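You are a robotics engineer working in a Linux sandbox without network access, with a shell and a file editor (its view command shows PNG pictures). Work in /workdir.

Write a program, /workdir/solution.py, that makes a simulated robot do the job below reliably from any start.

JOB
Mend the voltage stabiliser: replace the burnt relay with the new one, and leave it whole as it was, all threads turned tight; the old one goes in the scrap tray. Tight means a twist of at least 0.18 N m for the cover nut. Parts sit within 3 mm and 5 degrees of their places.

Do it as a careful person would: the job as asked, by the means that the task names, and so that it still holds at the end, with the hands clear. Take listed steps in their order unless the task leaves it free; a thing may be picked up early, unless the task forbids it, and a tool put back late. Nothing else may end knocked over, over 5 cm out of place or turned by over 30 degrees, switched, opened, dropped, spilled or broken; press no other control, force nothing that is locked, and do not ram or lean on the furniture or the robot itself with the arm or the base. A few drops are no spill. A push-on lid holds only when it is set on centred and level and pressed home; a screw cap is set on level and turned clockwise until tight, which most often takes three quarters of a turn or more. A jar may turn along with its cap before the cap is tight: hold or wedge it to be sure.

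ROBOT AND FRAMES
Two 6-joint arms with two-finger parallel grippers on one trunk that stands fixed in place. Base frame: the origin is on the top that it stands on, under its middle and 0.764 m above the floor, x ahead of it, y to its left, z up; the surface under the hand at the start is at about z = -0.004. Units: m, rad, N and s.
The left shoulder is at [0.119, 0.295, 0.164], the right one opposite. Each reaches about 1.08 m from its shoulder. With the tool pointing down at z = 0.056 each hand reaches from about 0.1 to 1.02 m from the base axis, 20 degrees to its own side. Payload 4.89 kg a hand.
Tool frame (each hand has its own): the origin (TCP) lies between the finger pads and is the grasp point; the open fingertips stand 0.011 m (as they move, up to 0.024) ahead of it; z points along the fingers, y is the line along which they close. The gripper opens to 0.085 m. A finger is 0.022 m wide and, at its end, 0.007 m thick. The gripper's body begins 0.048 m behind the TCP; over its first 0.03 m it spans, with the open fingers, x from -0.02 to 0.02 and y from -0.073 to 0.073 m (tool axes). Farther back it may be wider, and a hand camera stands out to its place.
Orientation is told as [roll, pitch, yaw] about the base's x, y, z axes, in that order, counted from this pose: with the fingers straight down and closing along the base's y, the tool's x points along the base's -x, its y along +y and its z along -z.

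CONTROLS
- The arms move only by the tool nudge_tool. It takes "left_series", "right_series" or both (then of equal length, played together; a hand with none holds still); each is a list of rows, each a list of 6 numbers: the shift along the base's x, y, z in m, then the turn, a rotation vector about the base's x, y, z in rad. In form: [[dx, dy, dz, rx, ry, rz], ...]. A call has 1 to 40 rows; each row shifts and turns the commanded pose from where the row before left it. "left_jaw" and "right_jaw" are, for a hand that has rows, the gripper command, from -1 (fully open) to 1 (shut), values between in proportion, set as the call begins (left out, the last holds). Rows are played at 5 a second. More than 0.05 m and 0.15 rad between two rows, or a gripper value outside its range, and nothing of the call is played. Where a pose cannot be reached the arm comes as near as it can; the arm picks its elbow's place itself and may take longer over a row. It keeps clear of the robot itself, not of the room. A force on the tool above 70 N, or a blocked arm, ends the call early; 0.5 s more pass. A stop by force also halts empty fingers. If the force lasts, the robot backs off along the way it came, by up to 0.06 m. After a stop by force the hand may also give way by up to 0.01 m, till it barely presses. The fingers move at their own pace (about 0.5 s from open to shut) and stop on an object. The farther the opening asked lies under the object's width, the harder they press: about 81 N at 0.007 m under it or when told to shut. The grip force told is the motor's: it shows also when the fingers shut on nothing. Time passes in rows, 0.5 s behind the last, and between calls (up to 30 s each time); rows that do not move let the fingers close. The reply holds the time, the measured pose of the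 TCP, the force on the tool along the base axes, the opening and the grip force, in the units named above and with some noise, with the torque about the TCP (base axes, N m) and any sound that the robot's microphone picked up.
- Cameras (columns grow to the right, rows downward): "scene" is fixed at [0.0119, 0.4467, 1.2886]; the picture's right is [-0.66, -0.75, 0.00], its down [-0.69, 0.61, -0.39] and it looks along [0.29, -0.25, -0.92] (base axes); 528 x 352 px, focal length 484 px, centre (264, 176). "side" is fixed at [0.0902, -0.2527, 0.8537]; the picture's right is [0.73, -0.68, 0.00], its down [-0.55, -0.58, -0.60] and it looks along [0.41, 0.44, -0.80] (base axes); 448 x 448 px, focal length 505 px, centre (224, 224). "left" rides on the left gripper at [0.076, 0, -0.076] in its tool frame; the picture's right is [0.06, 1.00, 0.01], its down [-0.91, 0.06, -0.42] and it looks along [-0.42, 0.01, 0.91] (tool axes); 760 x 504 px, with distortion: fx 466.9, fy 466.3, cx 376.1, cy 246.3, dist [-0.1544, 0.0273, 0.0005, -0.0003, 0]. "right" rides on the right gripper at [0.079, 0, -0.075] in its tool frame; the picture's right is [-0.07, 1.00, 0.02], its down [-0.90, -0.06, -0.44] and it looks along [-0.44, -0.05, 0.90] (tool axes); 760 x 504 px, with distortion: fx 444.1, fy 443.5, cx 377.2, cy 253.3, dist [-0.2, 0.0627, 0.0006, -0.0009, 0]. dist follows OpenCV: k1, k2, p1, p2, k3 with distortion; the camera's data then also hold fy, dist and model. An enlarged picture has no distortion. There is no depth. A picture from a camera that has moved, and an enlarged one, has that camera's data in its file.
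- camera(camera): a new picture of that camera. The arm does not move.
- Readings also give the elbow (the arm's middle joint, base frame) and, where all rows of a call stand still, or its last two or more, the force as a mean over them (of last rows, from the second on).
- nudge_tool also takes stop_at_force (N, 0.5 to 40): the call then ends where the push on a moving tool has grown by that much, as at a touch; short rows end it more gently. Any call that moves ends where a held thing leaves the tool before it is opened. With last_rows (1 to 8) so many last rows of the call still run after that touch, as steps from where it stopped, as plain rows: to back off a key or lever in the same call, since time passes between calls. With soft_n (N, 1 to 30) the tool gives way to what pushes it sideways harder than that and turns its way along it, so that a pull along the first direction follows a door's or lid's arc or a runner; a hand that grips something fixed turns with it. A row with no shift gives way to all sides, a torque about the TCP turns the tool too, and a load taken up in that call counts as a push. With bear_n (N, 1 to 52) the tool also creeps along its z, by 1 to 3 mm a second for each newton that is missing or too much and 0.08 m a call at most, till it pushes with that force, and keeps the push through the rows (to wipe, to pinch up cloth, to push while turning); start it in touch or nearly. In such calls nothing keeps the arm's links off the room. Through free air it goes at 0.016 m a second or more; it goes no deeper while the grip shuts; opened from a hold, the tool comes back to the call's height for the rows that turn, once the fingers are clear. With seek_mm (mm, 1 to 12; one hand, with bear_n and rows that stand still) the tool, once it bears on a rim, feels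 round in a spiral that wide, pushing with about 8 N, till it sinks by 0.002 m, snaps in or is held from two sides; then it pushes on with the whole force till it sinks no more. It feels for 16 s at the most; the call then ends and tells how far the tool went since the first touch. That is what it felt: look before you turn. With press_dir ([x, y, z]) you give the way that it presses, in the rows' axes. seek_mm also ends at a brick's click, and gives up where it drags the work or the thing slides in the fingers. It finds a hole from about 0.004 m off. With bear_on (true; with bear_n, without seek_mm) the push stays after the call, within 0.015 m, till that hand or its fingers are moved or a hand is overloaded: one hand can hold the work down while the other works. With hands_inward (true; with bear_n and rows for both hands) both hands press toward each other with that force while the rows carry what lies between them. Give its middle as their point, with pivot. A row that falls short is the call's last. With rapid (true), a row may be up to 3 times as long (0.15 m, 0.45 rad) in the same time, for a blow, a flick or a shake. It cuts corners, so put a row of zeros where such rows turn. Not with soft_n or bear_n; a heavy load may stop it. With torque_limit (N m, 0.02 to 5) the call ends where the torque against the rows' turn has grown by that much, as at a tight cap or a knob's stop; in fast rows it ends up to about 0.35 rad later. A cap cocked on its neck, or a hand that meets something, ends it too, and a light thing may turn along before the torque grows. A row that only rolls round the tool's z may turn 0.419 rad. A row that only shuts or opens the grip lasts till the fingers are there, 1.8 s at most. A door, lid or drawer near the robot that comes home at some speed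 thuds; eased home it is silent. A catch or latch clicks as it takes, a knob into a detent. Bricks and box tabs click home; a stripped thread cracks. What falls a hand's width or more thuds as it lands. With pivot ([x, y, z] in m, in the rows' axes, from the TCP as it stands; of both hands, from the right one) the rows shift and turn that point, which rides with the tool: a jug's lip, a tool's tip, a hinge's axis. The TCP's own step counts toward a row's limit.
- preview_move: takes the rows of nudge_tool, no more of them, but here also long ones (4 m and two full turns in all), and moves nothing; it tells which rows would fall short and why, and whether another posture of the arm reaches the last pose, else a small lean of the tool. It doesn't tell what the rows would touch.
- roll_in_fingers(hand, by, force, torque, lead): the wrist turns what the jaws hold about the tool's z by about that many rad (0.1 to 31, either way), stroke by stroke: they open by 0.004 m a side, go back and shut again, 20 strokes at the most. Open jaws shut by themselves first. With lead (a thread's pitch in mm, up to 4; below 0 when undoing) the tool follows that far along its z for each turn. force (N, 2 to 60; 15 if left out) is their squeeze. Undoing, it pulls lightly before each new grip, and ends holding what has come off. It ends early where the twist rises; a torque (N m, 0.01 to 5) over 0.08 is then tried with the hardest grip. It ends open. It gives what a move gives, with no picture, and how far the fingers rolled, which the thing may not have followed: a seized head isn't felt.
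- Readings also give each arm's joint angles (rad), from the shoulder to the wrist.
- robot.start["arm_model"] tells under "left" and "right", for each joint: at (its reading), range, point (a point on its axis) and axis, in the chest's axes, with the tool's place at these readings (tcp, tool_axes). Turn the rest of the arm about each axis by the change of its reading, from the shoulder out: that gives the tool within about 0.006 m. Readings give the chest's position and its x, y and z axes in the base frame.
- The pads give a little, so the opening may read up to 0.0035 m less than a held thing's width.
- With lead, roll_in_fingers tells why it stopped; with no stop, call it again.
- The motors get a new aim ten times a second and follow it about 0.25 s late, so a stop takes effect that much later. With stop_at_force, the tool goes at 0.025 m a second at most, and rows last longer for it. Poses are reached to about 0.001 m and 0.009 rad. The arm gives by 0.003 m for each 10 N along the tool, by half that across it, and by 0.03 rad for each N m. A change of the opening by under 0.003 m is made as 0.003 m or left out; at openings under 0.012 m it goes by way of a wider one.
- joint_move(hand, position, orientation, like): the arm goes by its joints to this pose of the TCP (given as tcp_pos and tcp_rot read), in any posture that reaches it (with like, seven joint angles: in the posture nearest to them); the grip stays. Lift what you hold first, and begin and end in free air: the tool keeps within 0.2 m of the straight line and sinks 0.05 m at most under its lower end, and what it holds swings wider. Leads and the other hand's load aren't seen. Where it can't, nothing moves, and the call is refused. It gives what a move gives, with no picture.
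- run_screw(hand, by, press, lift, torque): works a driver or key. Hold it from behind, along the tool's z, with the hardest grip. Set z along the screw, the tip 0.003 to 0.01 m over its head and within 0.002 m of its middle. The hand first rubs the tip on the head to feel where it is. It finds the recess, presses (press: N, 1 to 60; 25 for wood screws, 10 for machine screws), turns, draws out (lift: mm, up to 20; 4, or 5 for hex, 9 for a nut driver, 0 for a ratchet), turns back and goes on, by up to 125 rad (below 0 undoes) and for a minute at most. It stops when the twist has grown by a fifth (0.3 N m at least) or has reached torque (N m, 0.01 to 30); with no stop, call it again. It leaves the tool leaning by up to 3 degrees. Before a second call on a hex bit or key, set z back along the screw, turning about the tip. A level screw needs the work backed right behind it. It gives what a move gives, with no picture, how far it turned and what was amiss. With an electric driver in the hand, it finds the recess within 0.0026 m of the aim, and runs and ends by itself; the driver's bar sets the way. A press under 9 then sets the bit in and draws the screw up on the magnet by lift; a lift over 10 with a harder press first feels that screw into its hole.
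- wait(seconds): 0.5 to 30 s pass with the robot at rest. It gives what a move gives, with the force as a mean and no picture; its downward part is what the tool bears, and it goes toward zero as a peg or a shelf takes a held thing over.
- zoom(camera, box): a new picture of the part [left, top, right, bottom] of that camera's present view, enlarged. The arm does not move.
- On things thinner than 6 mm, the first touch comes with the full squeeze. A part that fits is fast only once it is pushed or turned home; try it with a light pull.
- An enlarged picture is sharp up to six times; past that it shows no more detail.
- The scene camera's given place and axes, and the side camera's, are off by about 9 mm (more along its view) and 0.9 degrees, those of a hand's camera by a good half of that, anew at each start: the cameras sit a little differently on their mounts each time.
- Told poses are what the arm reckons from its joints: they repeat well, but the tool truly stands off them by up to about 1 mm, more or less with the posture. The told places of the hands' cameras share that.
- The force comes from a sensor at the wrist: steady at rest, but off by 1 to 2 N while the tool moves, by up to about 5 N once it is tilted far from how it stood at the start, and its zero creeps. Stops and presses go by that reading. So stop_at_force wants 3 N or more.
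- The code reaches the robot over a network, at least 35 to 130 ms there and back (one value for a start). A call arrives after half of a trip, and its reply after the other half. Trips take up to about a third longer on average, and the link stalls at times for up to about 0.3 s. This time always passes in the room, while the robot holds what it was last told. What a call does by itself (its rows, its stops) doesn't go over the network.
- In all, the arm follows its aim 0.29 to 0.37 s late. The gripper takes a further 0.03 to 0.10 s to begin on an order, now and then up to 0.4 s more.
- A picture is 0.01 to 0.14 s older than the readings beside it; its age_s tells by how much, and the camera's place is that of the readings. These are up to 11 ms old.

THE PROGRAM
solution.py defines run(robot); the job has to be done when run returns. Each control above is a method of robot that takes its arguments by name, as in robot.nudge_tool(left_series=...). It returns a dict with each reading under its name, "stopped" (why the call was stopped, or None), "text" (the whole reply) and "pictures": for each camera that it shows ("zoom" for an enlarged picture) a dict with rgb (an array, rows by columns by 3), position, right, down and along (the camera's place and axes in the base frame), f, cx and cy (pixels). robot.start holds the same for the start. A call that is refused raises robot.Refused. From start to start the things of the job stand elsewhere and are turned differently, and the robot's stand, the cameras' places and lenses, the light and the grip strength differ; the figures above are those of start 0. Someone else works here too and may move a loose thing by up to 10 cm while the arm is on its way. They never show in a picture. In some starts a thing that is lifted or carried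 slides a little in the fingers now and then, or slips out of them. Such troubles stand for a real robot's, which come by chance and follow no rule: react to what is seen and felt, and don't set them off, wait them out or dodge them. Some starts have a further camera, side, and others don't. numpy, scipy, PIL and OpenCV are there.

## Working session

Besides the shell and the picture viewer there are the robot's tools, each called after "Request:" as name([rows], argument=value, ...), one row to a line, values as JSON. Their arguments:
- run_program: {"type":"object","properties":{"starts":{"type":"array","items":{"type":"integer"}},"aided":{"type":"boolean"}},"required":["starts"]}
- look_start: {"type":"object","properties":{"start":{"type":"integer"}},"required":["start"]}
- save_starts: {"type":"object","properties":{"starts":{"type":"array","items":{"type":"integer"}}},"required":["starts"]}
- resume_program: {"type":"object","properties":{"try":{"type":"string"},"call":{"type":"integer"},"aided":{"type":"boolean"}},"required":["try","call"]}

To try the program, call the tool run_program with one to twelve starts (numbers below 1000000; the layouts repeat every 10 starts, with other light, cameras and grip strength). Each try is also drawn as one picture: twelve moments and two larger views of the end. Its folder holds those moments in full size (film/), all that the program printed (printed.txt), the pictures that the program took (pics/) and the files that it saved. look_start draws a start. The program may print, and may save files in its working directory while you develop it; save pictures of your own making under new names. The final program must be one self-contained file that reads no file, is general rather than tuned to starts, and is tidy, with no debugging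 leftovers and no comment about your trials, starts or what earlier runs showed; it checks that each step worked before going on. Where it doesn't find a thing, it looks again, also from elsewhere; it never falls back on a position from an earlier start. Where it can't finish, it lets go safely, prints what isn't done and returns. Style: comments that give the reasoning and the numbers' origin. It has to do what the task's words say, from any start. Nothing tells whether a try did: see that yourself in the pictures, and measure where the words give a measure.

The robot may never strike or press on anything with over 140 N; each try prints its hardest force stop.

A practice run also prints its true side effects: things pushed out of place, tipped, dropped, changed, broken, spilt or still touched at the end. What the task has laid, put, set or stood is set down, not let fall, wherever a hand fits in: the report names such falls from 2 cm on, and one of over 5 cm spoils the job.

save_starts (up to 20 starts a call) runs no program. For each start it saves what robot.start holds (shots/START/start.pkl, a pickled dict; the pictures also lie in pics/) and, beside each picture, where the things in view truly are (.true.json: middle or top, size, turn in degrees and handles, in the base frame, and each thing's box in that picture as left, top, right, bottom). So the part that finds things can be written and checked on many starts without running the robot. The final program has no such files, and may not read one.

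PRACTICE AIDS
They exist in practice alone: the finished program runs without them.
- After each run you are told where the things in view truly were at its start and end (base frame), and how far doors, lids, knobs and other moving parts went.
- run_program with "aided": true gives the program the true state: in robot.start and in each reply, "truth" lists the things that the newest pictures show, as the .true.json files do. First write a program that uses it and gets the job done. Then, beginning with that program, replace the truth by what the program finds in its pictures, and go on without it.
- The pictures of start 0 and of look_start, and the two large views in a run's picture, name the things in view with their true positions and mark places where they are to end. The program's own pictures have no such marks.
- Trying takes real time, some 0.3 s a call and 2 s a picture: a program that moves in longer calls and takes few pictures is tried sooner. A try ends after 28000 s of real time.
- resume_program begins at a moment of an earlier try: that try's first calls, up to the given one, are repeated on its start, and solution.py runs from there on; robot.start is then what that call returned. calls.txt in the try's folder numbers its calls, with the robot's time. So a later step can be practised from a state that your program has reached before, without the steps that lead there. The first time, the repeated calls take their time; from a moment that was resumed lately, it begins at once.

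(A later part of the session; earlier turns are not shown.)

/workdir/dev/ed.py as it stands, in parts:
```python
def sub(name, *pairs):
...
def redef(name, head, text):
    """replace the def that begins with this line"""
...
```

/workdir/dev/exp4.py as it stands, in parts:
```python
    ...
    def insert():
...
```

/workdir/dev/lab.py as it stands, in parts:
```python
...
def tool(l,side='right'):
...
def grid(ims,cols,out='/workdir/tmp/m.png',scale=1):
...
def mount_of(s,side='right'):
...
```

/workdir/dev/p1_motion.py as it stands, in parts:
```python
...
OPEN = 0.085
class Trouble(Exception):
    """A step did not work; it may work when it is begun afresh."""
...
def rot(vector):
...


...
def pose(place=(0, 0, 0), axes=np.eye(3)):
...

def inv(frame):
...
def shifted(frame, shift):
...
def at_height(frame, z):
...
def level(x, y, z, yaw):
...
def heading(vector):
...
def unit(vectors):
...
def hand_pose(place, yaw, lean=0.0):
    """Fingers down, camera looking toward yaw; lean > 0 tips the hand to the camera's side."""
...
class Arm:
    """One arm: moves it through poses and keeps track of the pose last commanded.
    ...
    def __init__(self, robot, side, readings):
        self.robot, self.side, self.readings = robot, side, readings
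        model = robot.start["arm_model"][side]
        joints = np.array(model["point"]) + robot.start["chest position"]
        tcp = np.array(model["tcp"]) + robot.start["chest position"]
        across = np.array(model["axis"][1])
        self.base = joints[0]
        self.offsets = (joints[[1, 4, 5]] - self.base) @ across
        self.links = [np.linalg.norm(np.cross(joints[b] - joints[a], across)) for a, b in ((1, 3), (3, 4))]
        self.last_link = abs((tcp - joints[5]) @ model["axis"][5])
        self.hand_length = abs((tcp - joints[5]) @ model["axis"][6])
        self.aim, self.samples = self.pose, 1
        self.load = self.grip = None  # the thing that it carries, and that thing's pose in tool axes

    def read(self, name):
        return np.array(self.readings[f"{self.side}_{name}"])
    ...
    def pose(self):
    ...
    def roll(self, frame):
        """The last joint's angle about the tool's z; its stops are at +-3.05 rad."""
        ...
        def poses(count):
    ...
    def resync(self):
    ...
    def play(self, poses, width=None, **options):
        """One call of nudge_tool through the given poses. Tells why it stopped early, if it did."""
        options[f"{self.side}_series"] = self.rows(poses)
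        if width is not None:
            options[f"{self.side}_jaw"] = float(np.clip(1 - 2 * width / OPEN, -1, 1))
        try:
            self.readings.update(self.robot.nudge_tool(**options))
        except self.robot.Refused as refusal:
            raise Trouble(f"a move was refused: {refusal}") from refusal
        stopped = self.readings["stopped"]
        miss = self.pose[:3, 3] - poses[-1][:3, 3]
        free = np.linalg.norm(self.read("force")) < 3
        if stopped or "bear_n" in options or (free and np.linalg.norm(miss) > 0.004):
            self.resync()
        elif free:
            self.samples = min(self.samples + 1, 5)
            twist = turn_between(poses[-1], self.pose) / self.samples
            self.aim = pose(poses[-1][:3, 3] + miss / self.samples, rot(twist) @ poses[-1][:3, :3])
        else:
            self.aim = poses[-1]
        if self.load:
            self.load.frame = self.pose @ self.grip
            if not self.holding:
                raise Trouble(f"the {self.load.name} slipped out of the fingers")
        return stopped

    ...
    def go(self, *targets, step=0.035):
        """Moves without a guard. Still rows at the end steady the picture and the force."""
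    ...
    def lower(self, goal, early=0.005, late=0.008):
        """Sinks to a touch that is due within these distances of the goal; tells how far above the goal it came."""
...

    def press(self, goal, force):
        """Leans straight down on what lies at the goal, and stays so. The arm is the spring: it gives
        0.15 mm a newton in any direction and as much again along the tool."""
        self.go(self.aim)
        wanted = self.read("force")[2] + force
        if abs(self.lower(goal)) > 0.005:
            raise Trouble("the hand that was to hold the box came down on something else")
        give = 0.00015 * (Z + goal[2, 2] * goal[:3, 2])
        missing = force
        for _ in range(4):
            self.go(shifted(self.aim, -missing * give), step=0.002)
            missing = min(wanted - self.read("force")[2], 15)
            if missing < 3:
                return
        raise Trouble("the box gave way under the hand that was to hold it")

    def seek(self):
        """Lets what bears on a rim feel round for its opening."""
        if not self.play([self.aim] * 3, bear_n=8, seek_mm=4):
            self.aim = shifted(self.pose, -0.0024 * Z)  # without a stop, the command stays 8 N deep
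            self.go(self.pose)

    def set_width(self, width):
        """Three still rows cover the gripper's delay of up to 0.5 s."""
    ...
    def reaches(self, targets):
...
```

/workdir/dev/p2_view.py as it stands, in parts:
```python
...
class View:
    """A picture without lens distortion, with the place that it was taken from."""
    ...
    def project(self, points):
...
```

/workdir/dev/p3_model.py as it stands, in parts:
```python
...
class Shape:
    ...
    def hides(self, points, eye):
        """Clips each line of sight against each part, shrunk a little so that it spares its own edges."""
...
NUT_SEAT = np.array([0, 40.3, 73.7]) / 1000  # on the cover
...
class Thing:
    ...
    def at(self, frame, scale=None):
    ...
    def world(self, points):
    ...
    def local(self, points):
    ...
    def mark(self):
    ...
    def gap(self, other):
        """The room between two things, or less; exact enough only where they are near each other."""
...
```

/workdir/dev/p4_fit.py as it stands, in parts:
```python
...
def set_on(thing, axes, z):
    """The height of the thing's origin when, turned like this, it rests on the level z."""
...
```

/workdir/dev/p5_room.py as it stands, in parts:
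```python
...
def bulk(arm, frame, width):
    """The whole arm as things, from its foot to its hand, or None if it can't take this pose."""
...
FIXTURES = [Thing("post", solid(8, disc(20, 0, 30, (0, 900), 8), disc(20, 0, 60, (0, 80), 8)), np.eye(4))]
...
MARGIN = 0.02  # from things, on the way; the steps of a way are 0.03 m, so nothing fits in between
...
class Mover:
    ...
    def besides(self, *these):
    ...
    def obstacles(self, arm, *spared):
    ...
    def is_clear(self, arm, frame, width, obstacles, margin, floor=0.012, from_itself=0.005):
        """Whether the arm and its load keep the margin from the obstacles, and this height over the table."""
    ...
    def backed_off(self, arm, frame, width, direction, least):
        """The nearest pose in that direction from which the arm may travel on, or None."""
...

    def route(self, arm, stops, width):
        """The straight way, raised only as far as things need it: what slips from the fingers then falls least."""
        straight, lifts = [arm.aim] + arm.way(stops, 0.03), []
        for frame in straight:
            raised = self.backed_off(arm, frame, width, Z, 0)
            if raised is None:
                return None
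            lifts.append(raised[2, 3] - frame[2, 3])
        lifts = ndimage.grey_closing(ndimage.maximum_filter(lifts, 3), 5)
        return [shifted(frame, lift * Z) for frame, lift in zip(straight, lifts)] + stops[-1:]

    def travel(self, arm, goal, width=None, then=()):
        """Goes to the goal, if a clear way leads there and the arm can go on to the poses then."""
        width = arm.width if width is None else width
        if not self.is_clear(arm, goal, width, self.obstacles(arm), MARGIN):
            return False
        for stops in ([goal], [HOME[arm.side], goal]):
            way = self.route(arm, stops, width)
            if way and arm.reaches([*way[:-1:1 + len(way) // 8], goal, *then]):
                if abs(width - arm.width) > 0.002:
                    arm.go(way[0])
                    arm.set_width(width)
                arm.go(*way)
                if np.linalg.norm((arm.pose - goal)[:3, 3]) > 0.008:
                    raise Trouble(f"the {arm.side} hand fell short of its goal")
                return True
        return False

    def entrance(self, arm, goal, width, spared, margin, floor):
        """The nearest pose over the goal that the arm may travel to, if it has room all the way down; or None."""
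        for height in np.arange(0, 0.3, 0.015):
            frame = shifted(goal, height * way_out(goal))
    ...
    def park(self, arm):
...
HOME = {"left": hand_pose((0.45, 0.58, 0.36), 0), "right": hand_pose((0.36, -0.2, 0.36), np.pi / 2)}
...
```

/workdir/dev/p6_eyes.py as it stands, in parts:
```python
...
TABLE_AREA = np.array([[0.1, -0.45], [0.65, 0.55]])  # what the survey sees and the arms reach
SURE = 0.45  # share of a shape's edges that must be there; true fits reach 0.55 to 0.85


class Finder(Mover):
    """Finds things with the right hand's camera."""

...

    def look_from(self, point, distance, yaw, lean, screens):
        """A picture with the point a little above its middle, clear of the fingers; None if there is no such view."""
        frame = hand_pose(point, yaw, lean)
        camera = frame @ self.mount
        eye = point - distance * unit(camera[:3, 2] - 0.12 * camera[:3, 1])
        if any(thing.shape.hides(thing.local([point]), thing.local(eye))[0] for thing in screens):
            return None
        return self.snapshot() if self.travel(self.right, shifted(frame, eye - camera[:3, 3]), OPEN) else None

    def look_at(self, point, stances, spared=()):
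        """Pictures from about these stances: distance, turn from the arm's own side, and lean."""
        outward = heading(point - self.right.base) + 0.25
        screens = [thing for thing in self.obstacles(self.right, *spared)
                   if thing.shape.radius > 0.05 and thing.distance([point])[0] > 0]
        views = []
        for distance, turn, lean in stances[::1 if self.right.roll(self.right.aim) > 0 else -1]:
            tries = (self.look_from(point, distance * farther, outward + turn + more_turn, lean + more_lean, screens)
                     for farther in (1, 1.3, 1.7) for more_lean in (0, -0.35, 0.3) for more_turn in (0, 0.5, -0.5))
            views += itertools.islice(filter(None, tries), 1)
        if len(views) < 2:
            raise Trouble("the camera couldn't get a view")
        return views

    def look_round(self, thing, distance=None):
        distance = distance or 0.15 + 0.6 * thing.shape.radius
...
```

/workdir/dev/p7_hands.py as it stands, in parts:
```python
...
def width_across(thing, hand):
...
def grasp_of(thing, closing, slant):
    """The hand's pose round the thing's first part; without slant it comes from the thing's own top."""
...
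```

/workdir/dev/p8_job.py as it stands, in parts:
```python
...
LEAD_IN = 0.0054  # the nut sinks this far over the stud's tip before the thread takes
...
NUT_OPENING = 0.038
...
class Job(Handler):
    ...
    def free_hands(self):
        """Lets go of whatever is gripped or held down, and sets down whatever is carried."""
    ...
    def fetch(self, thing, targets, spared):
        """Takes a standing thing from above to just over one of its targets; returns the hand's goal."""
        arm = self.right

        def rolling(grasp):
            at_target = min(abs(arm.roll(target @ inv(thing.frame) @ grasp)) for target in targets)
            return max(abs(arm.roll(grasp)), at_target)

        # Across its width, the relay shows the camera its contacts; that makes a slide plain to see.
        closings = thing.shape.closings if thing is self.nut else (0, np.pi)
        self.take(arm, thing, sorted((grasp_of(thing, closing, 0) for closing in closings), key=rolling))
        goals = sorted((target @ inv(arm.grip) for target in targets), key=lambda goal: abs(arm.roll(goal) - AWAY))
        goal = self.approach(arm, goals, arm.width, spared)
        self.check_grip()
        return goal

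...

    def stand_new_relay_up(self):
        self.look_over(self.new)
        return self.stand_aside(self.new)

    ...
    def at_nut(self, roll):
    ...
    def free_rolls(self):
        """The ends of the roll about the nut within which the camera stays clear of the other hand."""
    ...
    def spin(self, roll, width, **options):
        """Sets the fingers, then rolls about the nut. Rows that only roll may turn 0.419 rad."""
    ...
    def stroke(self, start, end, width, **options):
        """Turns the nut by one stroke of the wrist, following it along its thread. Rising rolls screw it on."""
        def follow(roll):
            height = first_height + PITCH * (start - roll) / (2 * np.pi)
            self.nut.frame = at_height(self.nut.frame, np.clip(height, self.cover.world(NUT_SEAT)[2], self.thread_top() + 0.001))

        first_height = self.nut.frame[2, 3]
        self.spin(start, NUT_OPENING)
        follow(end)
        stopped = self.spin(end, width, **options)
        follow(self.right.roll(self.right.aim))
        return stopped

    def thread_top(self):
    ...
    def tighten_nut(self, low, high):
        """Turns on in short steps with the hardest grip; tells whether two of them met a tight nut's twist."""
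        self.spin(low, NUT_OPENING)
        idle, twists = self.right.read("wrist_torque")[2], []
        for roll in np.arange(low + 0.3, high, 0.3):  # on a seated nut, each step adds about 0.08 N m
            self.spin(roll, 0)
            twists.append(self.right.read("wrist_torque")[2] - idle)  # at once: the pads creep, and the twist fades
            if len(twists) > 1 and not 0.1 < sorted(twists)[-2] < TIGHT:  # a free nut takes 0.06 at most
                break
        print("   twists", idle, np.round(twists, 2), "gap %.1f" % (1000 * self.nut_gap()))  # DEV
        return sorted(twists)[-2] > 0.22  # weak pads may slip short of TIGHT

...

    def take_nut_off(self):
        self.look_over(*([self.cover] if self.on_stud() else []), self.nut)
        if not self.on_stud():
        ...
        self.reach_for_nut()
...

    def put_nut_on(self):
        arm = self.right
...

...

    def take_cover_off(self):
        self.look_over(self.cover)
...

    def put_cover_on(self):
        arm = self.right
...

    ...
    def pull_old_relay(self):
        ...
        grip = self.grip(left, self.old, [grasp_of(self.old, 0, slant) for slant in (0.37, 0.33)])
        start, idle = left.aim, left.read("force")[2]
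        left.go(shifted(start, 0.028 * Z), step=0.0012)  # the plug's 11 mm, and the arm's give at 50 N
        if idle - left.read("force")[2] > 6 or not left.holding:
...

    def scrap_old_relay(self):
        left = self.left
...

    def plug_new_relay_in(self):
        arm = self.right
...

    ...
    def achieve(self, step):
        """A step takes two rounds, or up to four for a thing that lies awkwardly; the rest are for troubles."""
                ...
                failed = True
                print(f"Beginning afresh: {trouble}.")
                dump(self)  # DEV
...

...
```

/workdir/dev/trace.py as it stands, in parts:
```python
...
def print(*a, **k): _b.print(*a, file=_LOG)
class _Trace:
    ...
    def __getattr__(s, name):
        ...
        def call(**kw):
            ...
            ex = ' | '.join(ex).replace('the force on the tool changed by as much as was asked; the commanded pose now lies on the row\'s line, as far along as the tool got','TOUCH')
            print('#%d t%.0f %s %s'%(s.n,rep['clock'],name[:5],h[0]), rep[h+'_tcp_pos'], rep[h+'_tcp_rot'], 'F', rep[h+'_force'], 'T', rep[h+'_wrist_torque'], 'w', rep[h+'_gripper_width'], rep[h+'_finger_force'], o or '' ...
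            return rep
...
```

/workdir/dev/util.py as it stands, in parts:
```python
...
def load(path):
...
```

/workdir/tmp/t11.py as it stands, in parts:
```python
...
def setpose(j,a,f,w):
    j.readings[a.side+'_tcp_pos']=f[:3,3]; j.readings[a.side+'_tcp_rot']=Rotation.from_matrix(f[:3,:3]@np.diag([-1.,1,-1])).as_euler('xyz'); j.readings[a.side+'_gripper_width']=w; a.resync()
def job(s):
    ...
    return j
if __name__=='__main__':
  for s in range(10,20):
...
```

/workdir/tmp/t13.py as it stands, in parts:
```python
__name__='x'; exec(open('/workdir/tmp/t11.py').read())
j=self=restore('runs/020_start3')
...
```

View /workdir/start0/pics/000_scene.png

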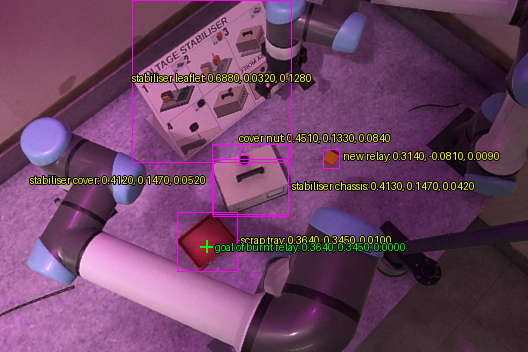

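```bash
cd /workdir; cat > tmp/u2.py <<'E'
exec(open('/workdir/dev/lab.py').read())
ims=[]
for s in range(10,20):
    st=pickle.load(open(f'shots/{s}/start.pkl','rb')); p=st['pictures']['scene']; v=View(p,np.eye(4))
    im=v.rgb.astype(float); im=np.clip(im/im.mean((0,1))*110,0,255).astype(np.uint8).copy()
    for a,b in (((-0.3,-0.58,0),(0.85,-0.58,0)),((0.85,-0.58,0),(0.85,0.85,0)),((0.85,0.85,0),(0,0.85,0))):
        q=v.project(np.array([a,b])).astype(int); cv2.line(im,tuple(map(int,q[0])),tuple(map(int,q[1])),(0,255,0),1)
    ims.append(im); print(s,st['left_elbow'],st['right_elbow'],st['left_tcp_pos'],st['right_tcp_pos'])
grid(ims,3)
E
python tmp/u2.py
```

```text
10 [0.021, 0.398, 0.587] [0.1361, -0.361, 0.578] [0.5266, 0.4473, 0.341] [0.4745, 0.0147, 0.2904]
11 [0.012, 0.39, 0.585] [0.15, -0.376, 0.5771] [0.5085, 0.4754, 0.2876] [0.5559, -0.0745, 0.293]
12 [0.08, 0.4162, 0.5889] [0.1549, -0.3719, 0.5752] [0.5821, 0.3798, 0.2863] [0.5576, -0.0617, 0.3465]
13 [-0.069, 0.3009, 0.551] [0.1671, -0.412, 0.5752] [0.3851, 0.5203, 0.2592] [0.6533, -0.2821, 0.2723]
14 [0.0288, 0.3827, 0.5859] [0.167, -0.412, 0.575] [0.4734, 0.6127, 0.2624] [0.6532, -0.2814, 0.2715]
15 [-0.0199, 0.3271, 0.5711] [0.129, -0.3691, 0.58] [0.4131, 0.5922, 0.3272] [0.475, -0.0064, 0.2634]
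16 [0.0028, 0.415, 0.585] [0.1031, -0.4011, 0.5862] [0.491, 0.2716, 0.3408] [0.5407, -0.1496, 0.2875]
17 [0.041, 0.4118, 0.5889] [0.166, -0.3639, 0.572] [0.5268, 0.3078, 0.251] [0.5593, -0.0437, 0.305]
18 [0.063, 0.414, 0.589] [0.1249, -0.3901, 0.5831] [0.5714, 0.409, 0.3404] [0.55, -0.1111, 0.3449]
19 [0.0629, 0.4138, 0.589] [0.1449, -0.352, 0.575] [0.5573, 0.5236, 0.3065] [0.4736, 0.0314, 0.2858]
```

View /workdir/tmp/m.png

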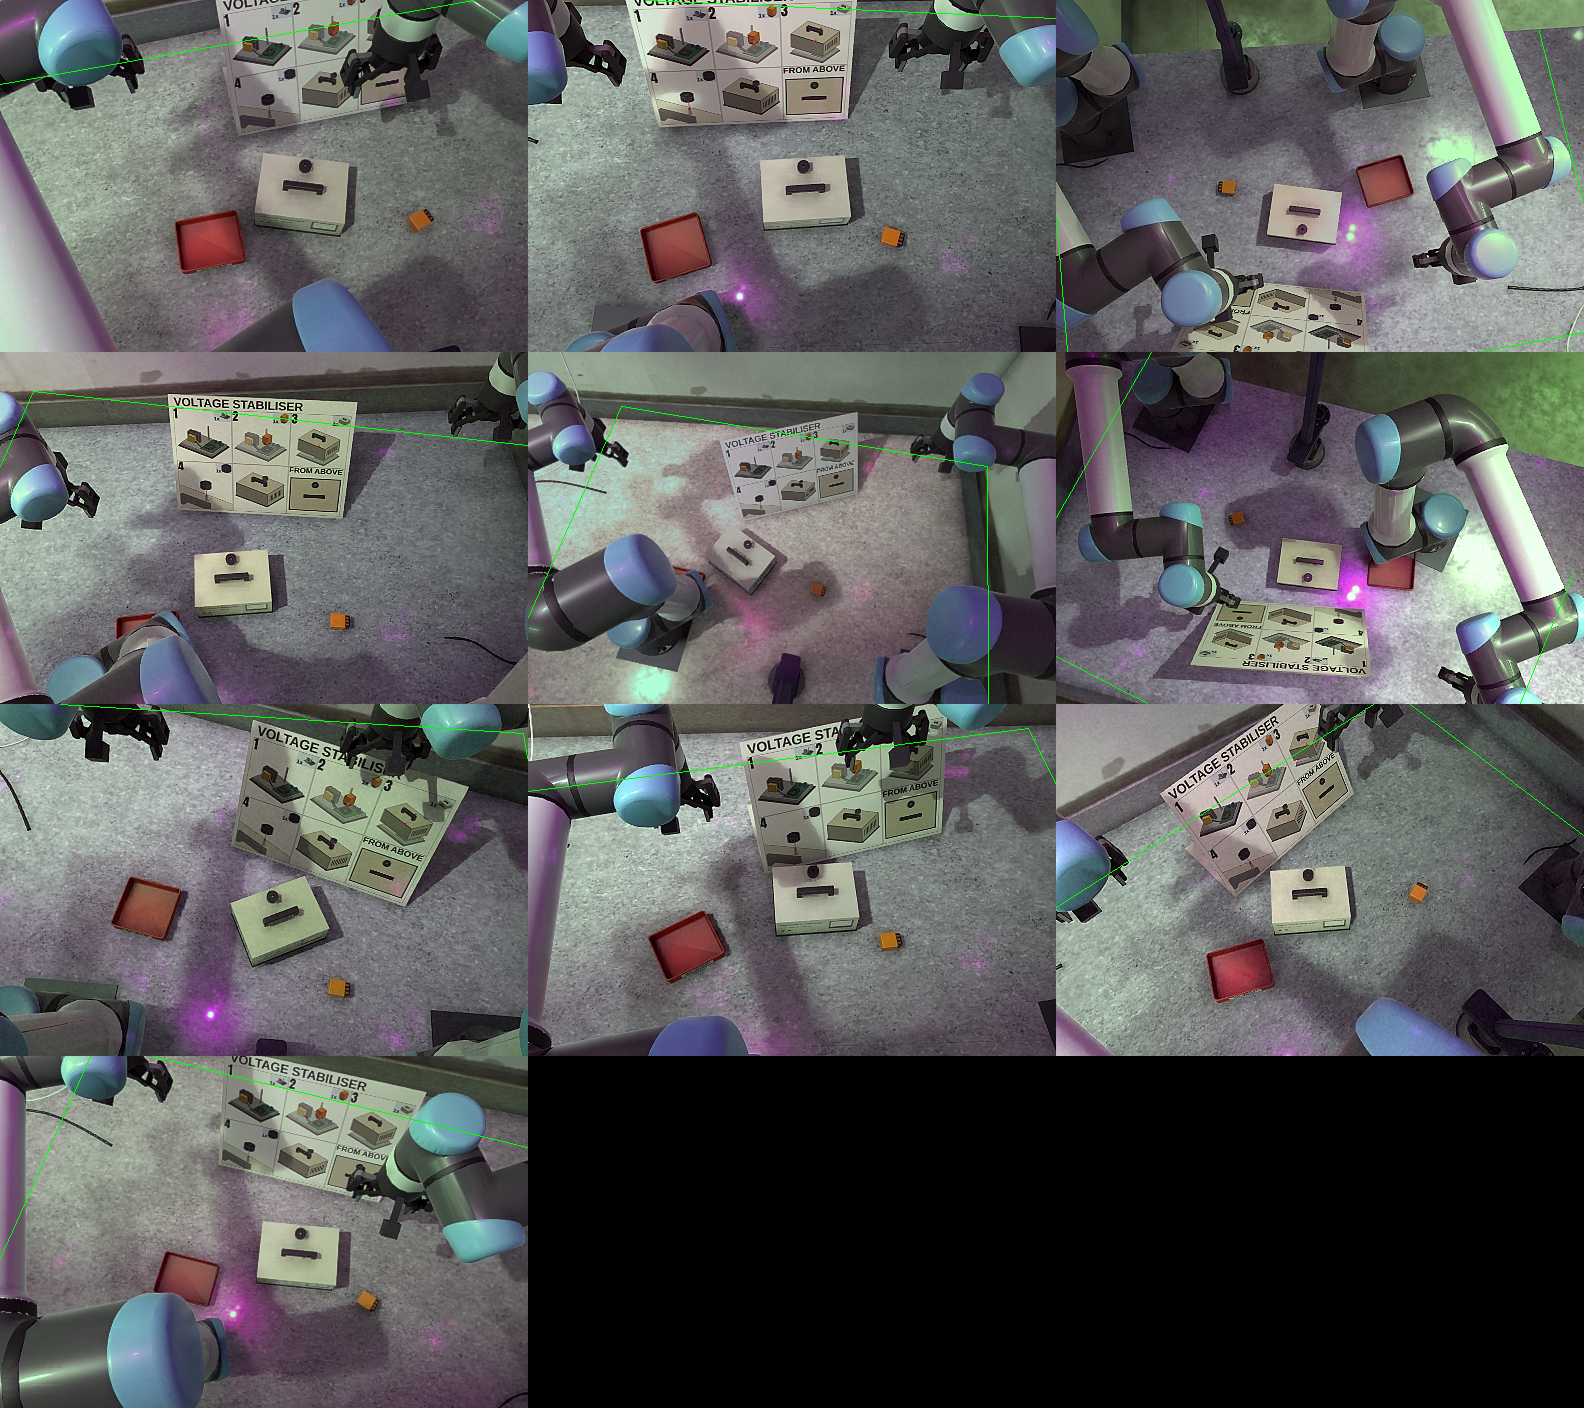

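```bash
cd /workdir; cat > tmp/e1.py <<'E'
import sys; sys.path.insert(0,'dev')
from ed import *
sub('p1','''        self.load = self.grip = None  # the thing that it carries, and that thing's pose in tool axes
''','''        self.load = self.grip = None  # the thing that it carries, and that thing's pose in tool axes
        self.push = 0.0  # the force reading at which it holds something down
''')
redef('p1','def press','''
    def press(self, goal, force):
        """Leans straight down on what lies at the goal, and stays so."""
        self.go(self.aim)
        self.push = self.read("force")[2] + force
        if abs(self.lower(goal)) > 0.005:
            raise Trouble("the hand that was to hold the box came down on something else")
        self.keep_pressing()

    def keep_pressing(self):
        """Builds the push up; any stop of either hand lets it off again. The arm is the spring:
        it gives 0.15 mm a newton in any direction and as much again along the tool."""
        give = 0.00015 * (Z + self.aim[2, 2] * self.aim[:3, 2])
        for attempt in range(5):
            missing = self.push - self.read("force")[2]
            if missing < 4:
                return
            if attempt == 0:
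                self.resync()
            self.go(shifted(self.aim, -min(missing, 20) * give), step=0.002)
        raise Trouble("the box gave way under the hand that was to hold it")
''')
sub('p1','''            if not self.holding:
                raise Trouble(f"the {self.load.name} slipped out of the fingers")
''','''            if not self.holding:
                raise Trouble(f"the {self.load.name} slipped out of the fingers")
''')
redef('p5','def route','''
    def route(self, arm, stops, width):
        """The straight way, raised only as far as things need it: what slips from the fingers then falls least."""
        straight, lifts = [arm.aim] + arm.way(stops, 0.03), [0.0]
        for frame in straight[1:]:
            raised = self.backed_off(arm, frame, width, Z, 0)
            if raised is None:
                return None
            lifts.append(raised[2, 3] - frame[2, 3])
        lifts = ndimage.grey_closing(ndimage.maximum_filter(lifts, 3), 5)
        return [shifted(frame, lift * Z) for frame, lift in zip(straight, lifts)] + stops[-1:]
''')
redef('p5','def travel','''
    def travel(self, arm, goal, width=None, then=()):
        """Goes to the goal, if a clear way leads there and the arm can go on to the poses then."""
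        width = arm.width if width is None else width
        if not self.is_clear(arm, goal, width, self.obstacles(arm), MARGIN):
            return False
        # What can't be passed over, as the post or the other arm, is passed round.
        detours = [[shifted(end, 0.1 * rot(n * np.pi / 4 * Z) @ X)] for n in range(8) for end in (goal, arm.aim)]
        ways = (self.route(arm, [*stops, goal], width) for stops in ([], *detours, [HOME[arm.side]]))
        for way in itertools.islice(filter(None, ways), 3):
            if arm.reaches([*way[:-1:1 + len(way) // 8], goal, *then]):
                if abs(width - arm.width) > 0.002:
                    arm.go(way[0])
                    arm.set_width(width)
                arm.go(*way)
                if np.linalg.norm((arm.pose - goal)[:3, 3]) > 0.008:
                    raise Trouble(f"the {arm.side} hand fell short of its goal")
                return True
        return False
''')
sub('p8','''        first_height = self.nut.frame[2, 3]
        self.spin(start, NUT_OPENING)
''','''        first_height = self.nut.frame[2, 3]
        self.spin(start, NUT_OPENING)
''','''        arm = self.right
        now = arm.roll(arm.aim)
''','''        arm = self.right
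        self.left.keep_pressing()
        now = arm.roll(arm.aim)
''','''        for roll in np.arange(low + 0.3, high, 0.3):  # on''','''        for roll in np.arange(low + 0.3, high, 0.3)[:8]:  # on''',
'''        start, idle = left.aim, left.read("force")[2]
''','''        right.keep_pressing()
        start, idle = left.aim, left.read("force")[2]
''')
E
python tmp/e1.py; cat dev/layouts.py; python dev/layouts.py; cat > tmp/u3.py <<'E'
__name__='x'; exec(open('tmp/t11.py').read())
for s in range(10,20):
    j=job(s); L=j.things[0]; c=L.corners
    print(s,' '.join('%s %s %4.0f|'%(t.name[:4],t.mark[:2],np.degrees(heading(t.frame[:,2 if t is j.new else 0]))) for t in (L,j.cover,j.new,j.tray)), 'gap %.3f %.3f'%(L.gap(j.cover), j.tray.gap(j.cover)), j.new.frame[2,:3], len(j.clutter))
E
python tmp/u3.py
```

```text
import json,glob,numpy as np,cv2
W=np.full((2*420,5*330,3),255,np.uint8)
for s in range(10):
    T={}
    for f in glob.glob(f'shots/{s}/pics/*.true.json')+glob.glob(f'shots/{s+10}/pics/*.true.json'):
        d=json.load(open(f)); d=d if isinstance(d,list) else d.get('things',d)
        for t in d: T.setdefault(t['name'],t)
    im=np.full((420,330,3),255,np.uint8); px=lambda p:(int(p[0]*330+20),int(230-p[1]*330))
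    for n,t in T.items():
        if 'size' not in t or 'centre' not in t: continue
        a=np.radians(t['yaw']); R=np.array([[np.cos(a),-np.sin(a)],[np.sin(a),np.cos(a)]])
        P=np.array([[-1,-1],[1,-1],[1,1],[-1,1]])*np.array(t['size'][:2])/2@R.T+t['centre'][:2]
        cv2.polylines(im,[np.array([px(p) for p in P])],True,(0,0,255) if 'tray' in n else (0,0,0))
    for b in ((0.06,0.42),(0.06,-0.42),(0.03,0)): cv2.circle(im,px(b),22,(200,0,0))
    cv2.putText(im,str(s),(5,15),0,0.5,0); cv2.rectangle(im,(0,0),(329,419),(150,150,150))
    W[s//5*420:s//5*420+420,s%5*330:s%5*330+330]=im
    print(s,sorted(set(T)-{'stabiliser chassis','stabiliser cover','cover nut','new relay','scrap','scrap tray','stabiliser leaflet'}))
cv2.imwrite('tmp/lay.png',W)
0 ['white lamp wire']
1 ['white lamp wire']
2 ['white lamp wire']
3 ['white lamp wire']
4 ['taped tail of the lead', 'white lamp wire']
5 ['white lamp wire']
6 ['white lamp wire']
7 []
8 ['white lamp wire']
9 ['white lamp wire']
10 leaf [0.72 0.03]    0| cove [0.41 0.15] -110| new  [ 0.31 -0.07]  106| scra [0.37 0.35]   89| gap 0.065 0.023 [-1.  0.  0.] 215
11 leaf [0.7  0.21]    5| cove [0.4  0.11]  -83| new  [ 0.32 -0.07]   76| scra [0.28 0.37]  111| gap 0.093 0.097 [-1.  0.  0.] 143
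12 leaf [ 0.71 -0.01]  -16| cove [0.42 0.11] -108| new  [ 0.31 -0.08]   77| scra [0.37 0.34]  -85| gap 0.099 0.041 [-1.  0.  0.] 67
13 leaf [0.68 0.15]    3| cove [0.34 0.2 ]  -79| new  [ 0.3  -0.04]   93| scra [0.21 0.38]  104| gap 0.108 0.043 [-1.  0.  0.] 96
14 leaf [0.67 0.12]   26| cove [0.32 0.22] -115| new  [ 0.28 -0.04]   85| scra [0.2  0.39]   87| gap 0.027 0.024 [-1.  0.  0.] 108
15 leaf [0.55 0.2 ]   22| cove [0.3  0.15]  -71| new  [ 0.27 -0.09]  130| scra [0.21 0.38]  110| gap 0.038 0.082 [-1.  0.  0.] 72
16 leaf [ 0.56 -0.1 ]  -16| cove [ 0.31 -0.  ]  -64| new  [ 0.19 -0.13]   86| scra [0.32 0.29] -101| gap 0.025 0.083 [-1.  0.  0.] 259
17 leaf [ 0.67 -0.02]    6| cove [0.42 0.08]  -94| new  [ 0.32 -0.06]   89| scra [0.37 0.36]  109| gap 0.017 0.094 [-1.  0.  0.] 161
18 leaf [0.73 0.01]    5| cove [0.45 0.09] -126| new  [ 0.3  -0.12]  108| scra [0.43 0.3 ]   66| gap 0.027 0.021 [-1.  0.  0.] 75
19 leaf [0.71 0.17]    1| cove [0.38 0.15]  -80| new  [ 0.34 -0.03]   73| scra [0.27 0.39]   92| gap 0.098 0.080 [-1.  0.  0.] 214
```

```bash
cd /workdir; cat > tmp/e2.py <<'E'
import sys; sys.path.insert(0,'dev')
from ed import *
sub('p5','''        straight, lifts = [arm.aim] + arm.way(stops, 0.03), [0.0]
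        for frame in straight[1:]:
            raised = self.backed_off(arm, frame, width, Z, 0)
            if raised is None:
                return None
            lifts.append(raised[2, 3] - frame[2, 3])
''','''        straight, lifts = [arm.aim] + arm.way(stops, 0.03), []
        for frame in straight:
            raised = self.backed_off(arm, frame, width, Z, 0)
            if raised is None and lifts:  # however cramped it stands now, the arm may leave
                return None
            lifts.append(0.0 if raised is None else raised[2, 3] - frame[2, 3])
''')
redef('p6','def look_from','''
    def look_from(self, point, distance, yaw, lean, screens, views):
        """A new view with the point a little above its middle, clear of the fingers; None if there is no such view."""
        frame = hand_pose(point, yaw, lean)
        camera = frame @ self.mount
        eye = point - distance * unit(camera[:3, 2] - 0.12 * camera[:3, 1])
        if (any(np.linalg.norm(eye - view.place) < 0.06 for view in views)
                or any(thing.shape.hides(thing.local([point]), thing.local(eye))[0] for thing in screens)):
            return None
        return self.snapshot() if self.travel(self.right, shifted(frame, eye - camera[:3, 3]), OPEN) else None
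''')
redef('p6','def look_at','''
    def look_at(self, point, stances, spared=()):
        """Pictures from about these stances: distance, turn from the arm's own side, and lean."""
        outward = heading(point - self.right.base) + 0.25
        screens = [thing for thing in self.obstacles(self.right, *spared)
                   if thing.shape.radius > 0.05 and thing.distance([point])[0] > 0]
        views = []
        for distance, turn, lean in stances[::1 if self.right.roll(self.right.aim) > 0 else -1]:
            tries = (self.look_from(point, distance * farther, outward + turn + more_turn, lean + more_lean, screens, views)
                     for farther, more_turn, more_lean in DODGES)
            views += itertools.islice(filter(None, tries), 1)
        if len(views) < 2:
            raise Trouble("the camera couldn't get a view")
        return views
''')
sub('p6','''true fits reach 0.55 to 0.85
''','''true fits reach 0.55 to 0.85
# Changes to a stance of the camera that has no room or no view, the least first: distance, turn and lean.
DODGES = sorted(itertools.product((1, 1.3, 1.7), np.arange(-3, 3, 0.5), (0, -0.35, 0.3, 0.55)),
                key=lambda dodge: np.abs(dodge) @ (4, 1, 2))
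''')
E
python tmp/e2.py
cat > dev/plansim.py <<'E'
"""kinematic dry run of the job's planning on random layouts"""
_n=__name__; __name__='x'; exec(open('/workdir/tmp/t11.py').read()); __name__=_n
import builtins, traceback
LOG=[]
def print(*a,**k): LOG.append(' '.join(map(str,a)))
def dump(j): LOG.append('   at '+' > '.join(f.name for f in traceback.extract_tb(sys.exc_info()[2])[1:]))
def layout(seed):
    rs=np.random.default_rng(seed); j=job(10+seed%10); j.mount=mount_of(10+seed%10)
    if seed<10: return j
    base=[(t,t.frame.copy()) for t in j.things]; L=j.things[0]
    while True:
        c=pose((0.38,0.13,0)); G=c@level(*rs.uniform(-0.04,0.04,2),0,rs.uniform(-.15,.15))@inv(c)
        for grp,dx,da in (([L],0.03,0.15),([j.chassis,j.cover,j.nut,j.old],0.02,0.3),([j.new],0.03,0.4),([j.tray],0.03,0.3)):
            f0=dict(base)[grp[0]]; o=pose(f0[:3,3]); M=o@level(*rs.uniform(-dx,dx,2),0,rs.uniform(-da,da))@inv(o)
            for t in grp: t.frame=G@M@dict(base)[t]
        if (L.gap(j.cover)>0.015 and j.tray.gap(j.cover)>0.015 and j.new.gap(j.cover)>0.03 and L.gap(j.tray)>0.02
            and np.linalg.norm((j.tray.mark-j.left.base)[:2])>0.14 and j.new.mark[0]>0.17 and j.cover.mark[0]>0.28): return j
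def dry(seed,drops=0):
    LOG.clear(); j=layout(seed); rs=np.random.default_rng(seed+1000); S={'w':{'left':OPEN,'right':OPEN},'hold':{'left':False,'right':False},'rows':0,'pics':0,'drops':drops}
    truth={}
    def play(a,poses,width=None,**o):
        S['rows']+=len(poses)+3
        if width is not None: S['w'][a.side]=width; S['hold'][a.side]=False
        drop=a.load and S['drops'] and len(poses)>5 and rs.random()<0.15
        end=poses[rs.integers(len(poses))] if drop else poses[-1]
        setpose(j,a,end,S['w'][a.side]); a.aim=end; j.readings[a.side+'_finger_force']=80*S['hold'][a.side]; j.readings['text']='snap'
        if a.load:
            t=a.load; t.frame=a.aim@a.grip
            if drop:
                for _ in range(200):
                    A=rot(rs.uniform(-3.2,3.2)*Z)@t.shape.rests[rs.integers(len(t.shape.rests))]
                    if t is j.cover: A=rot(rs.normal(0,.1)*Z)@t.frame[:3,:3]
                    f=pose([*(t.frame[:2,3]+rs.normal(0,0.01+0.0005*_+(0 if t is j.cover else 0.03),2)),set_on(t,A,j.table)],A)
                    if all(t.at(f).gap(o)>0.002 for o in j.besides(t)+FIXTURES):
                        truth[t]=f; S['drops']-=1; S['w'][a.side]=0; S['hold'][a.side]=False; j.readings[a.side+'_finger_force']=0; j.readings[a.side+'_gripper_width']=0
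                        print('DROP',t.name,f[:3,3],f[2,:3],'gap %.3f'%min(t.at(f).gap(o) for o in j.besides(t)))
                        raise Trouble('slipped')
    Arm.play=play
    Arm.reaches=lambda a,t:True
    def lower(a,goal,early=0,late=0):
        if a.load is j.nut and late>0.011 and late<0.0119: goal=shifted(goal,-LEAD_IN*Z); a.play([goal]); return -LEAD_IN
        a.play([goal]); return 0
    Arm.lower=lower
    Arm.keep_pressing=lambda a:None
    def feel(a,target,force=4,step=0):
        if force>=40: return True
        a.play([target]); return False
    Arm.feel=feel
    class V: pass
    def snapshot():
        v=V(); v.place=(j.right.aim@j.mount)[:3,3]; S['pics']+=1; return v
    j.snapshot=snapshot
    def refit(t,views):
        if t in truth: t.frame=truth.pop(t)
        return True
    j.refit=refit; j.glance=lambda t:None; j.check_grip=lambda:None; j.find_tray=lambda *a:j.tray.frame
    grip0=j.grip
    def grip(arm,thing,grasps):
        sw=Arm.set_width
        def set_width(w):
            if w==0: S['w'][arm.side]=width_across(thing,arm.aim); S['hold'][arm.side]=True; arm.play([arm.aim])
            else: sw(arm,w)
        arm.set_width=set_width
        try: return grip0(arm,thing,grasps)
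        finally: del arm.set_width
    j.grip=grip
    def unscrew():
        lo,hi=j.free_rolls(); print('rolls %.1f'%(hi-lo)); j.nut.frame=at_height(j.nut.frame,j.thread_top()); S['w']['right']=0.025; S['hold']['right']=True
        j.right.play([j.at_nut(lo)]); j.right.grip,j.right.load=inv(j.right.aim)@j.nut.frame,j.nut; j.right.play([shifted(j.right.aim,0.008*Z)])
    def screw():
        lo,hi=j.free_rolls(); print('rolls %.1f'%(hi-lo)); j.nut.frame=at_height(j.nut.frame,j.cover.world(NUT_SEAT)[2]); j.right.play([j.at_nut(lo+0.6)]); j.tight=True
    j.unscrew_nut,j.screw_nut_down=unscrew,screw
    t0=time.process_time(); bad=None
    for name in ('stand_new_relay_up','take_nut_off','take_cover_off','scrap_old_relay','plug_new_relay_in','put_cover_on','put_nut_on'):
        if not j.achieve(getattr(j,name)): bad=name; break
        print('==',name,S['rows'],[t.frame[:2,3] for t in (j.new,j.nut,j.cover)])
    if not bad:
        try: j.free_hands(); j.park(j.right)
        except Trouble: bad='finish'
    return dict(seed=seed,bad=bad,cpu=time.process_time()-t0,rows=S['rows'],pics=S['pics'],log=list(LOG)),j
def one(a):
    try: return dry(*a)[0]
    except Exception: return dict(seed=a[0],bad='CRASH',cpu=0,rows=0,pics=0,log=LOG+['Beg '+traceback.format_exc()])
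def plot(j,out='/workdir/tmp/m.png'):
    im=np.full((700,600,3),255,np.uint8); px=lambda P:np.c_[P[:,0]*550+120,380-P[:,1]*550].astype(np.int32)
    for t in j.things+FIXTURES: cv2.polylines(im,[cv2.convexHull(px(t.corners))],True,(0,0,0))
    for a,c in ((j.left,(255,0,0)),(j.right,(0,0,255))):
        for t in bulk(a,a.aim,a.width) or []: cv2.polylines(im,[cv2.convexHull(px(t.corners))],True,c)
    for p in px(j.clutter): cv2.circle(im,tuple(map(int,p)),1,(0,160,0))
    if out: cv2.imwrite(out,im)
    return im
if __name__=='__main__':
    from multiprocessing import Pool
    a,b,d=map(int,sys.argv[1:4]); n=0; R_=[]
    with Pool(int(os.environ.get('NP',4))) as p:
        for r in p.imap(one,[(s,d) for s in range(a,b)]):
            R_.append(r); T=[l for l in r['log'] if l.startswith(('Beg','   at','DROP')) and 'slipped' not in l and not l.endswith('play')]
            if r['bad'] or any(l.startswith('Beg') for l in T): builtins.print(r['seed'],r['bad'],'cpu %.0f rows %d'%(r['cpu'],r['rows']),' '.join(dict.fromkeys(T)).replace('Beginning afresh: ','')[:(2000 if r['bad']=='CRASH' else 420)],flush=True)
    builtins.print('failed',sum(bool(r['bad']) for r in R_),'of',len(R_),'cpu',np.percentile([r['cpu'] for r in R_],[50,90,100]),'rows',np.percentile([r['rows'] for r in R_],[50,90,100]),'pics',np.percentile([r['pics'] for r in R_],[50,90,100]))
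E
nproc; export OMP_NUM_THREADS=1 OPENBLAS_NUM_THREADS=1; time python dev/plansim.py 0 10 0
```

```text
2
4 scrap_old_relay cpu 14 rows 1622 the camera couldn't get a view.    at scrap_old_relay > look_over > locate > look_round > look_at
6 plug_new_relay_in cpu 21 rows 2896 the right hand has no room to get there.    at plug_new_relay_in > fetch > take > grip > grip > approach
7 put_cover_on cpu 16 rows 3163 the right hand has no room to get there.    at put_cover_on > fetch > take > grip > grip > approach
failed 3 of 10 cpu [14.79 22.63 27.61] rows [2298.5 2922.7 3163. ] pics [ 59.5  93.9 102. ]
real	1m32.349s
user	2m50.010s
sys	0m0.108s
```

```bash
cd /workdir; export OMP_NUM_THREADS=1 OPENBLAS_NUM_THREADS=1; cat > tmp/u4.py <<'E'
__name__='x'; exec(open('dev/plansim.py').read())
import cProfile,pstats
ims=[]
pr=cProfile.Profile()
for s in (4,6,7):
    if s==4: pr.enable()
    r,j=dry(s); pr.disable(); builtins.print('\n'.join(r['log'][:9])); ims.append(plot(j,None))
    if s>4:
        t=j.new if s==6 else j.cover
        for c in (0,np.pi):
            g=grasp_of(t,c,0)
            for h in (0,0.03,0.06,0.1,0.15): builtins.print(h,why(j,j.right,shifted(g,h*Z),0.05,t))
grid(ims,3,scale=0.8)
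pstats.Stats(pr).sort_stats('cumtime').print_stats(22)
E
python tmp/u4.py | cut -c1-170
```

```text
== stand_new_relay_up 239 [array([ 0.3 , -0.06]), array([0.36, 0.2 ]), array([0.32, 0.22])]
rolls 4.7
== take_nut_off 579 [array([ 0.3 , -0.06]), array([0.44, 0.1 ]), array([0.32, 0.22])]
== take_cover_off 807 [array([ 0.3 , -0.06]), array([0.44, 0.1 ]), array([ 0.45, -0.06])]
Beginning afresh: the camera couldn't get a view.
   at scrap_old_relay > look_over > locate > look_round > look_at
Beginning afresh: the camera couldn't get a view.
   at scrap_old_relay > look_over > locate > look_round > look_at
Beginning afresh: the camera couldn't get a view.
== stand_new_relay_up 415 [array([ 0.2 , -0.16]), array([0.35, 0.02]), array([ 0.31, -0.  ])]
rolls 3.5
== take_nut_off 754 [array([ 0.2 , -0.16]), array([0.42, 0.12]), array([ 0.31, -0.  ])]
== take_cover_off 982 [array([ 0.2 , -0.16]), array([0.42, 0.12]), array([0.54, 0.27])]
== scrap_old_relay 1452 [array([ 0.2 , -0.16]), array([0.42, 0.12]), array([0.54, 0.27])]
Beginning afresh: the right hand has no room to get there.
   at plug_new_relay_in > fetch > take > grip > grip > approach
Beginning afresh: the right hand has no room to get there.
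   at plug_new_relay_in > fetch > take > grip > grip > approach
0 hand7-chassis 48 arm6-chassis 81 own [152 104 121 139  60] low 20
0.03 hand7-chassis 62 arm6-chassis 102 own [152 104 114 144  60] low 50
0.06 hand7-chassis 71 hand7-post 108 own [152 104 113 146  61] low 80
0.1 arm6-leaflet 65 arm5-leaflet 78 own [152 104 117 146  61] low 120
0.15 arm6-leaflet 93 arm5-leaflet 104 own [ 87 104 131 144  62] low 140
0 hand7-chassis 48 hand7-post 62 own [152 104 121 139  60] low 20
0.03 hand7-chassis 62 hand7-post 64 own [152 104 114 144  60] low 50
0.06 hand7-chassis 71 hand7-post 92 own [152 104 113 146  61] low 80
0.1 arm6-leaflet 65 arm5-leaflet 78 own [152 104 117 146  61] low 120
0.15 hand7-post 92 arm6-leaflet 93 own [ 87 104 131 144  62] low 140
== stand_new_relay_up 380 [array([ 0.28, -0.06]), array([0.47, 0.08]), array([0.43, 0.08])]
rolls 3.9
== take_nut_off 680 [array([ 0.28, -0.06]), array([0.28, 0.12]), array([0.43, 0.08])]
== take_cover_off 910 [array([ 0.28, -0.06]), array([0.28, 0.12]), array([ 0.25, -0.22])]
== scrap_old_relay 1366 [array([ 0.28, -0.06]), array([0.28, 0.12]), array([ 0.25, -0.22])]
== plug_new_relay_in 1638 [array([0.41, 0.04]), array([0.28, 0.12]), array([ 0.25, -0.22])]
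== put_cover_on 1926 [array([0.41, 0.04]), array([0.28, 0.12]), array([0.43, 0.08])]
rolls 3.9
== put_nut_on 2272 [array([0.41, 0.04]), array([0.47, 0.08]), array([0.43, 0.08])]
0 hand7-nut -0 hand7-chassis 9 own [325 256  88 146  59] low 86
0.03 hand7-nut 22 hand7-chassis 27 own [336 263  92 146  58] low 116
0.06 hand7-nut 52 hand7-chassis 57 own [347 271  97 146  58] low 143
0.1 arm4-leaflet 69 arm5-arm2 78 own [364 284 104 145  58] low 145
0.15 hand7-hand 83 arm5-arm2 90 own [388 304 115 143  60] low 147
0 hand7-nut -0 hand7-chassis 9 own [325 256  88 146  59] low 86
0.03 hand7-nut 22 hand7-chassis 27 own [336 263  92 146  58] low 116
0.06 hand7-nut 52 hand7-chassis 57 own [347 271  97 146  58] low 143
0.1 arm4-leaflet 69 arm5-arm2 78 own [364 284 104 145  58] low 145
0.15 hand7-hand 83 arm5-arm2 90 own [388 304 115 143  60] low 147
         20882607 function calls (20855874 primitive calls) in 20.373 seconds

   Ordered by: cumulative time
   List reduced from 474 to 22 due to restriction <22>

   ncalls  tottime  percall  cumtime  percall filename:lineno(function)
        1    0.000    0.000   20.373   20.373 <string>:18(dry)
        4    0.000    0.000   20.362    5.091 /workdir/dev/p8_job.py:355(achieve)
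     2720    0.014    0.000   12.364    0.005 /workdir/dev/p5_room.py:99(travel)
       17    0.000    0.000   10.990    0.646 /workdir/dev/p6_eyes.py:59(look_round)
       17    0.002    0.000   10.989    0.646 /workdir/dev/p6_eyes.py:45(look_at)
     3872    0.007    0.000   10.970    0.003 /workdir/dev/p6_eyes.py:52(<genexpr>)
     3821    0.029    0.000   10.963    0.003 /workdir/dev/p6_eyes.py:35(look_from)
       16    0.000    0.000   10.447    0.653 /workdir/dev/p8_job.py:52(look_over)
       16    0.000    0.000   10.446    0.653 /workdir/dev/p6_eyes.py:84(locate)
       10    0.000    0.000    9.967    0.997 /workdir/dev/p8_job.py:307(scrap_old_relay)
     4060    0.065    0.000    8.866    0.002 /workdir/dev/p5_room.py:69(is_clear)
       10    0.000    0.000    7.295    0.730 /workdir/dev/p5_room.py:129(approach)
     4650    0.019    0.000    6.772    0.001 {built-in method builtins.all}
   136785    0.223    0.000    6.708    0.000 /workdir/dev/p3_model.py:147(gap)
   131358    0.043    0.000    6.292    0.000 /workdir/dev/p5_room.py:79(<genexpr>)
        4    0.000    0.000    6.284    1.571 /workdir/dev/p7_hands.py:106(set_down)
        3    0.001    0.000    5.782    1.927 /workdir/dev/p8_job.py:84(put_aside)
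        3    0.000    0.000    5.781    1.927 /workdir/dev/p7_hands.py:118(put_on_table)
       16    0.000    0.000    5.660    0.354 /workdir/dev/p8_job.py:69(free_hands)
       21    0.000    0.000    5.352    0.255 /workdir/dev/p5_room.py:133(<genexpr>)
       33    0.000    0.000    5.352    0.162 /workdir/dev/p5_room.py:132(<genexpr>)
      106    0.000    0.000    5.136    0.048 /workdir/dev/p5_room.py:106(<genexpr>)
```

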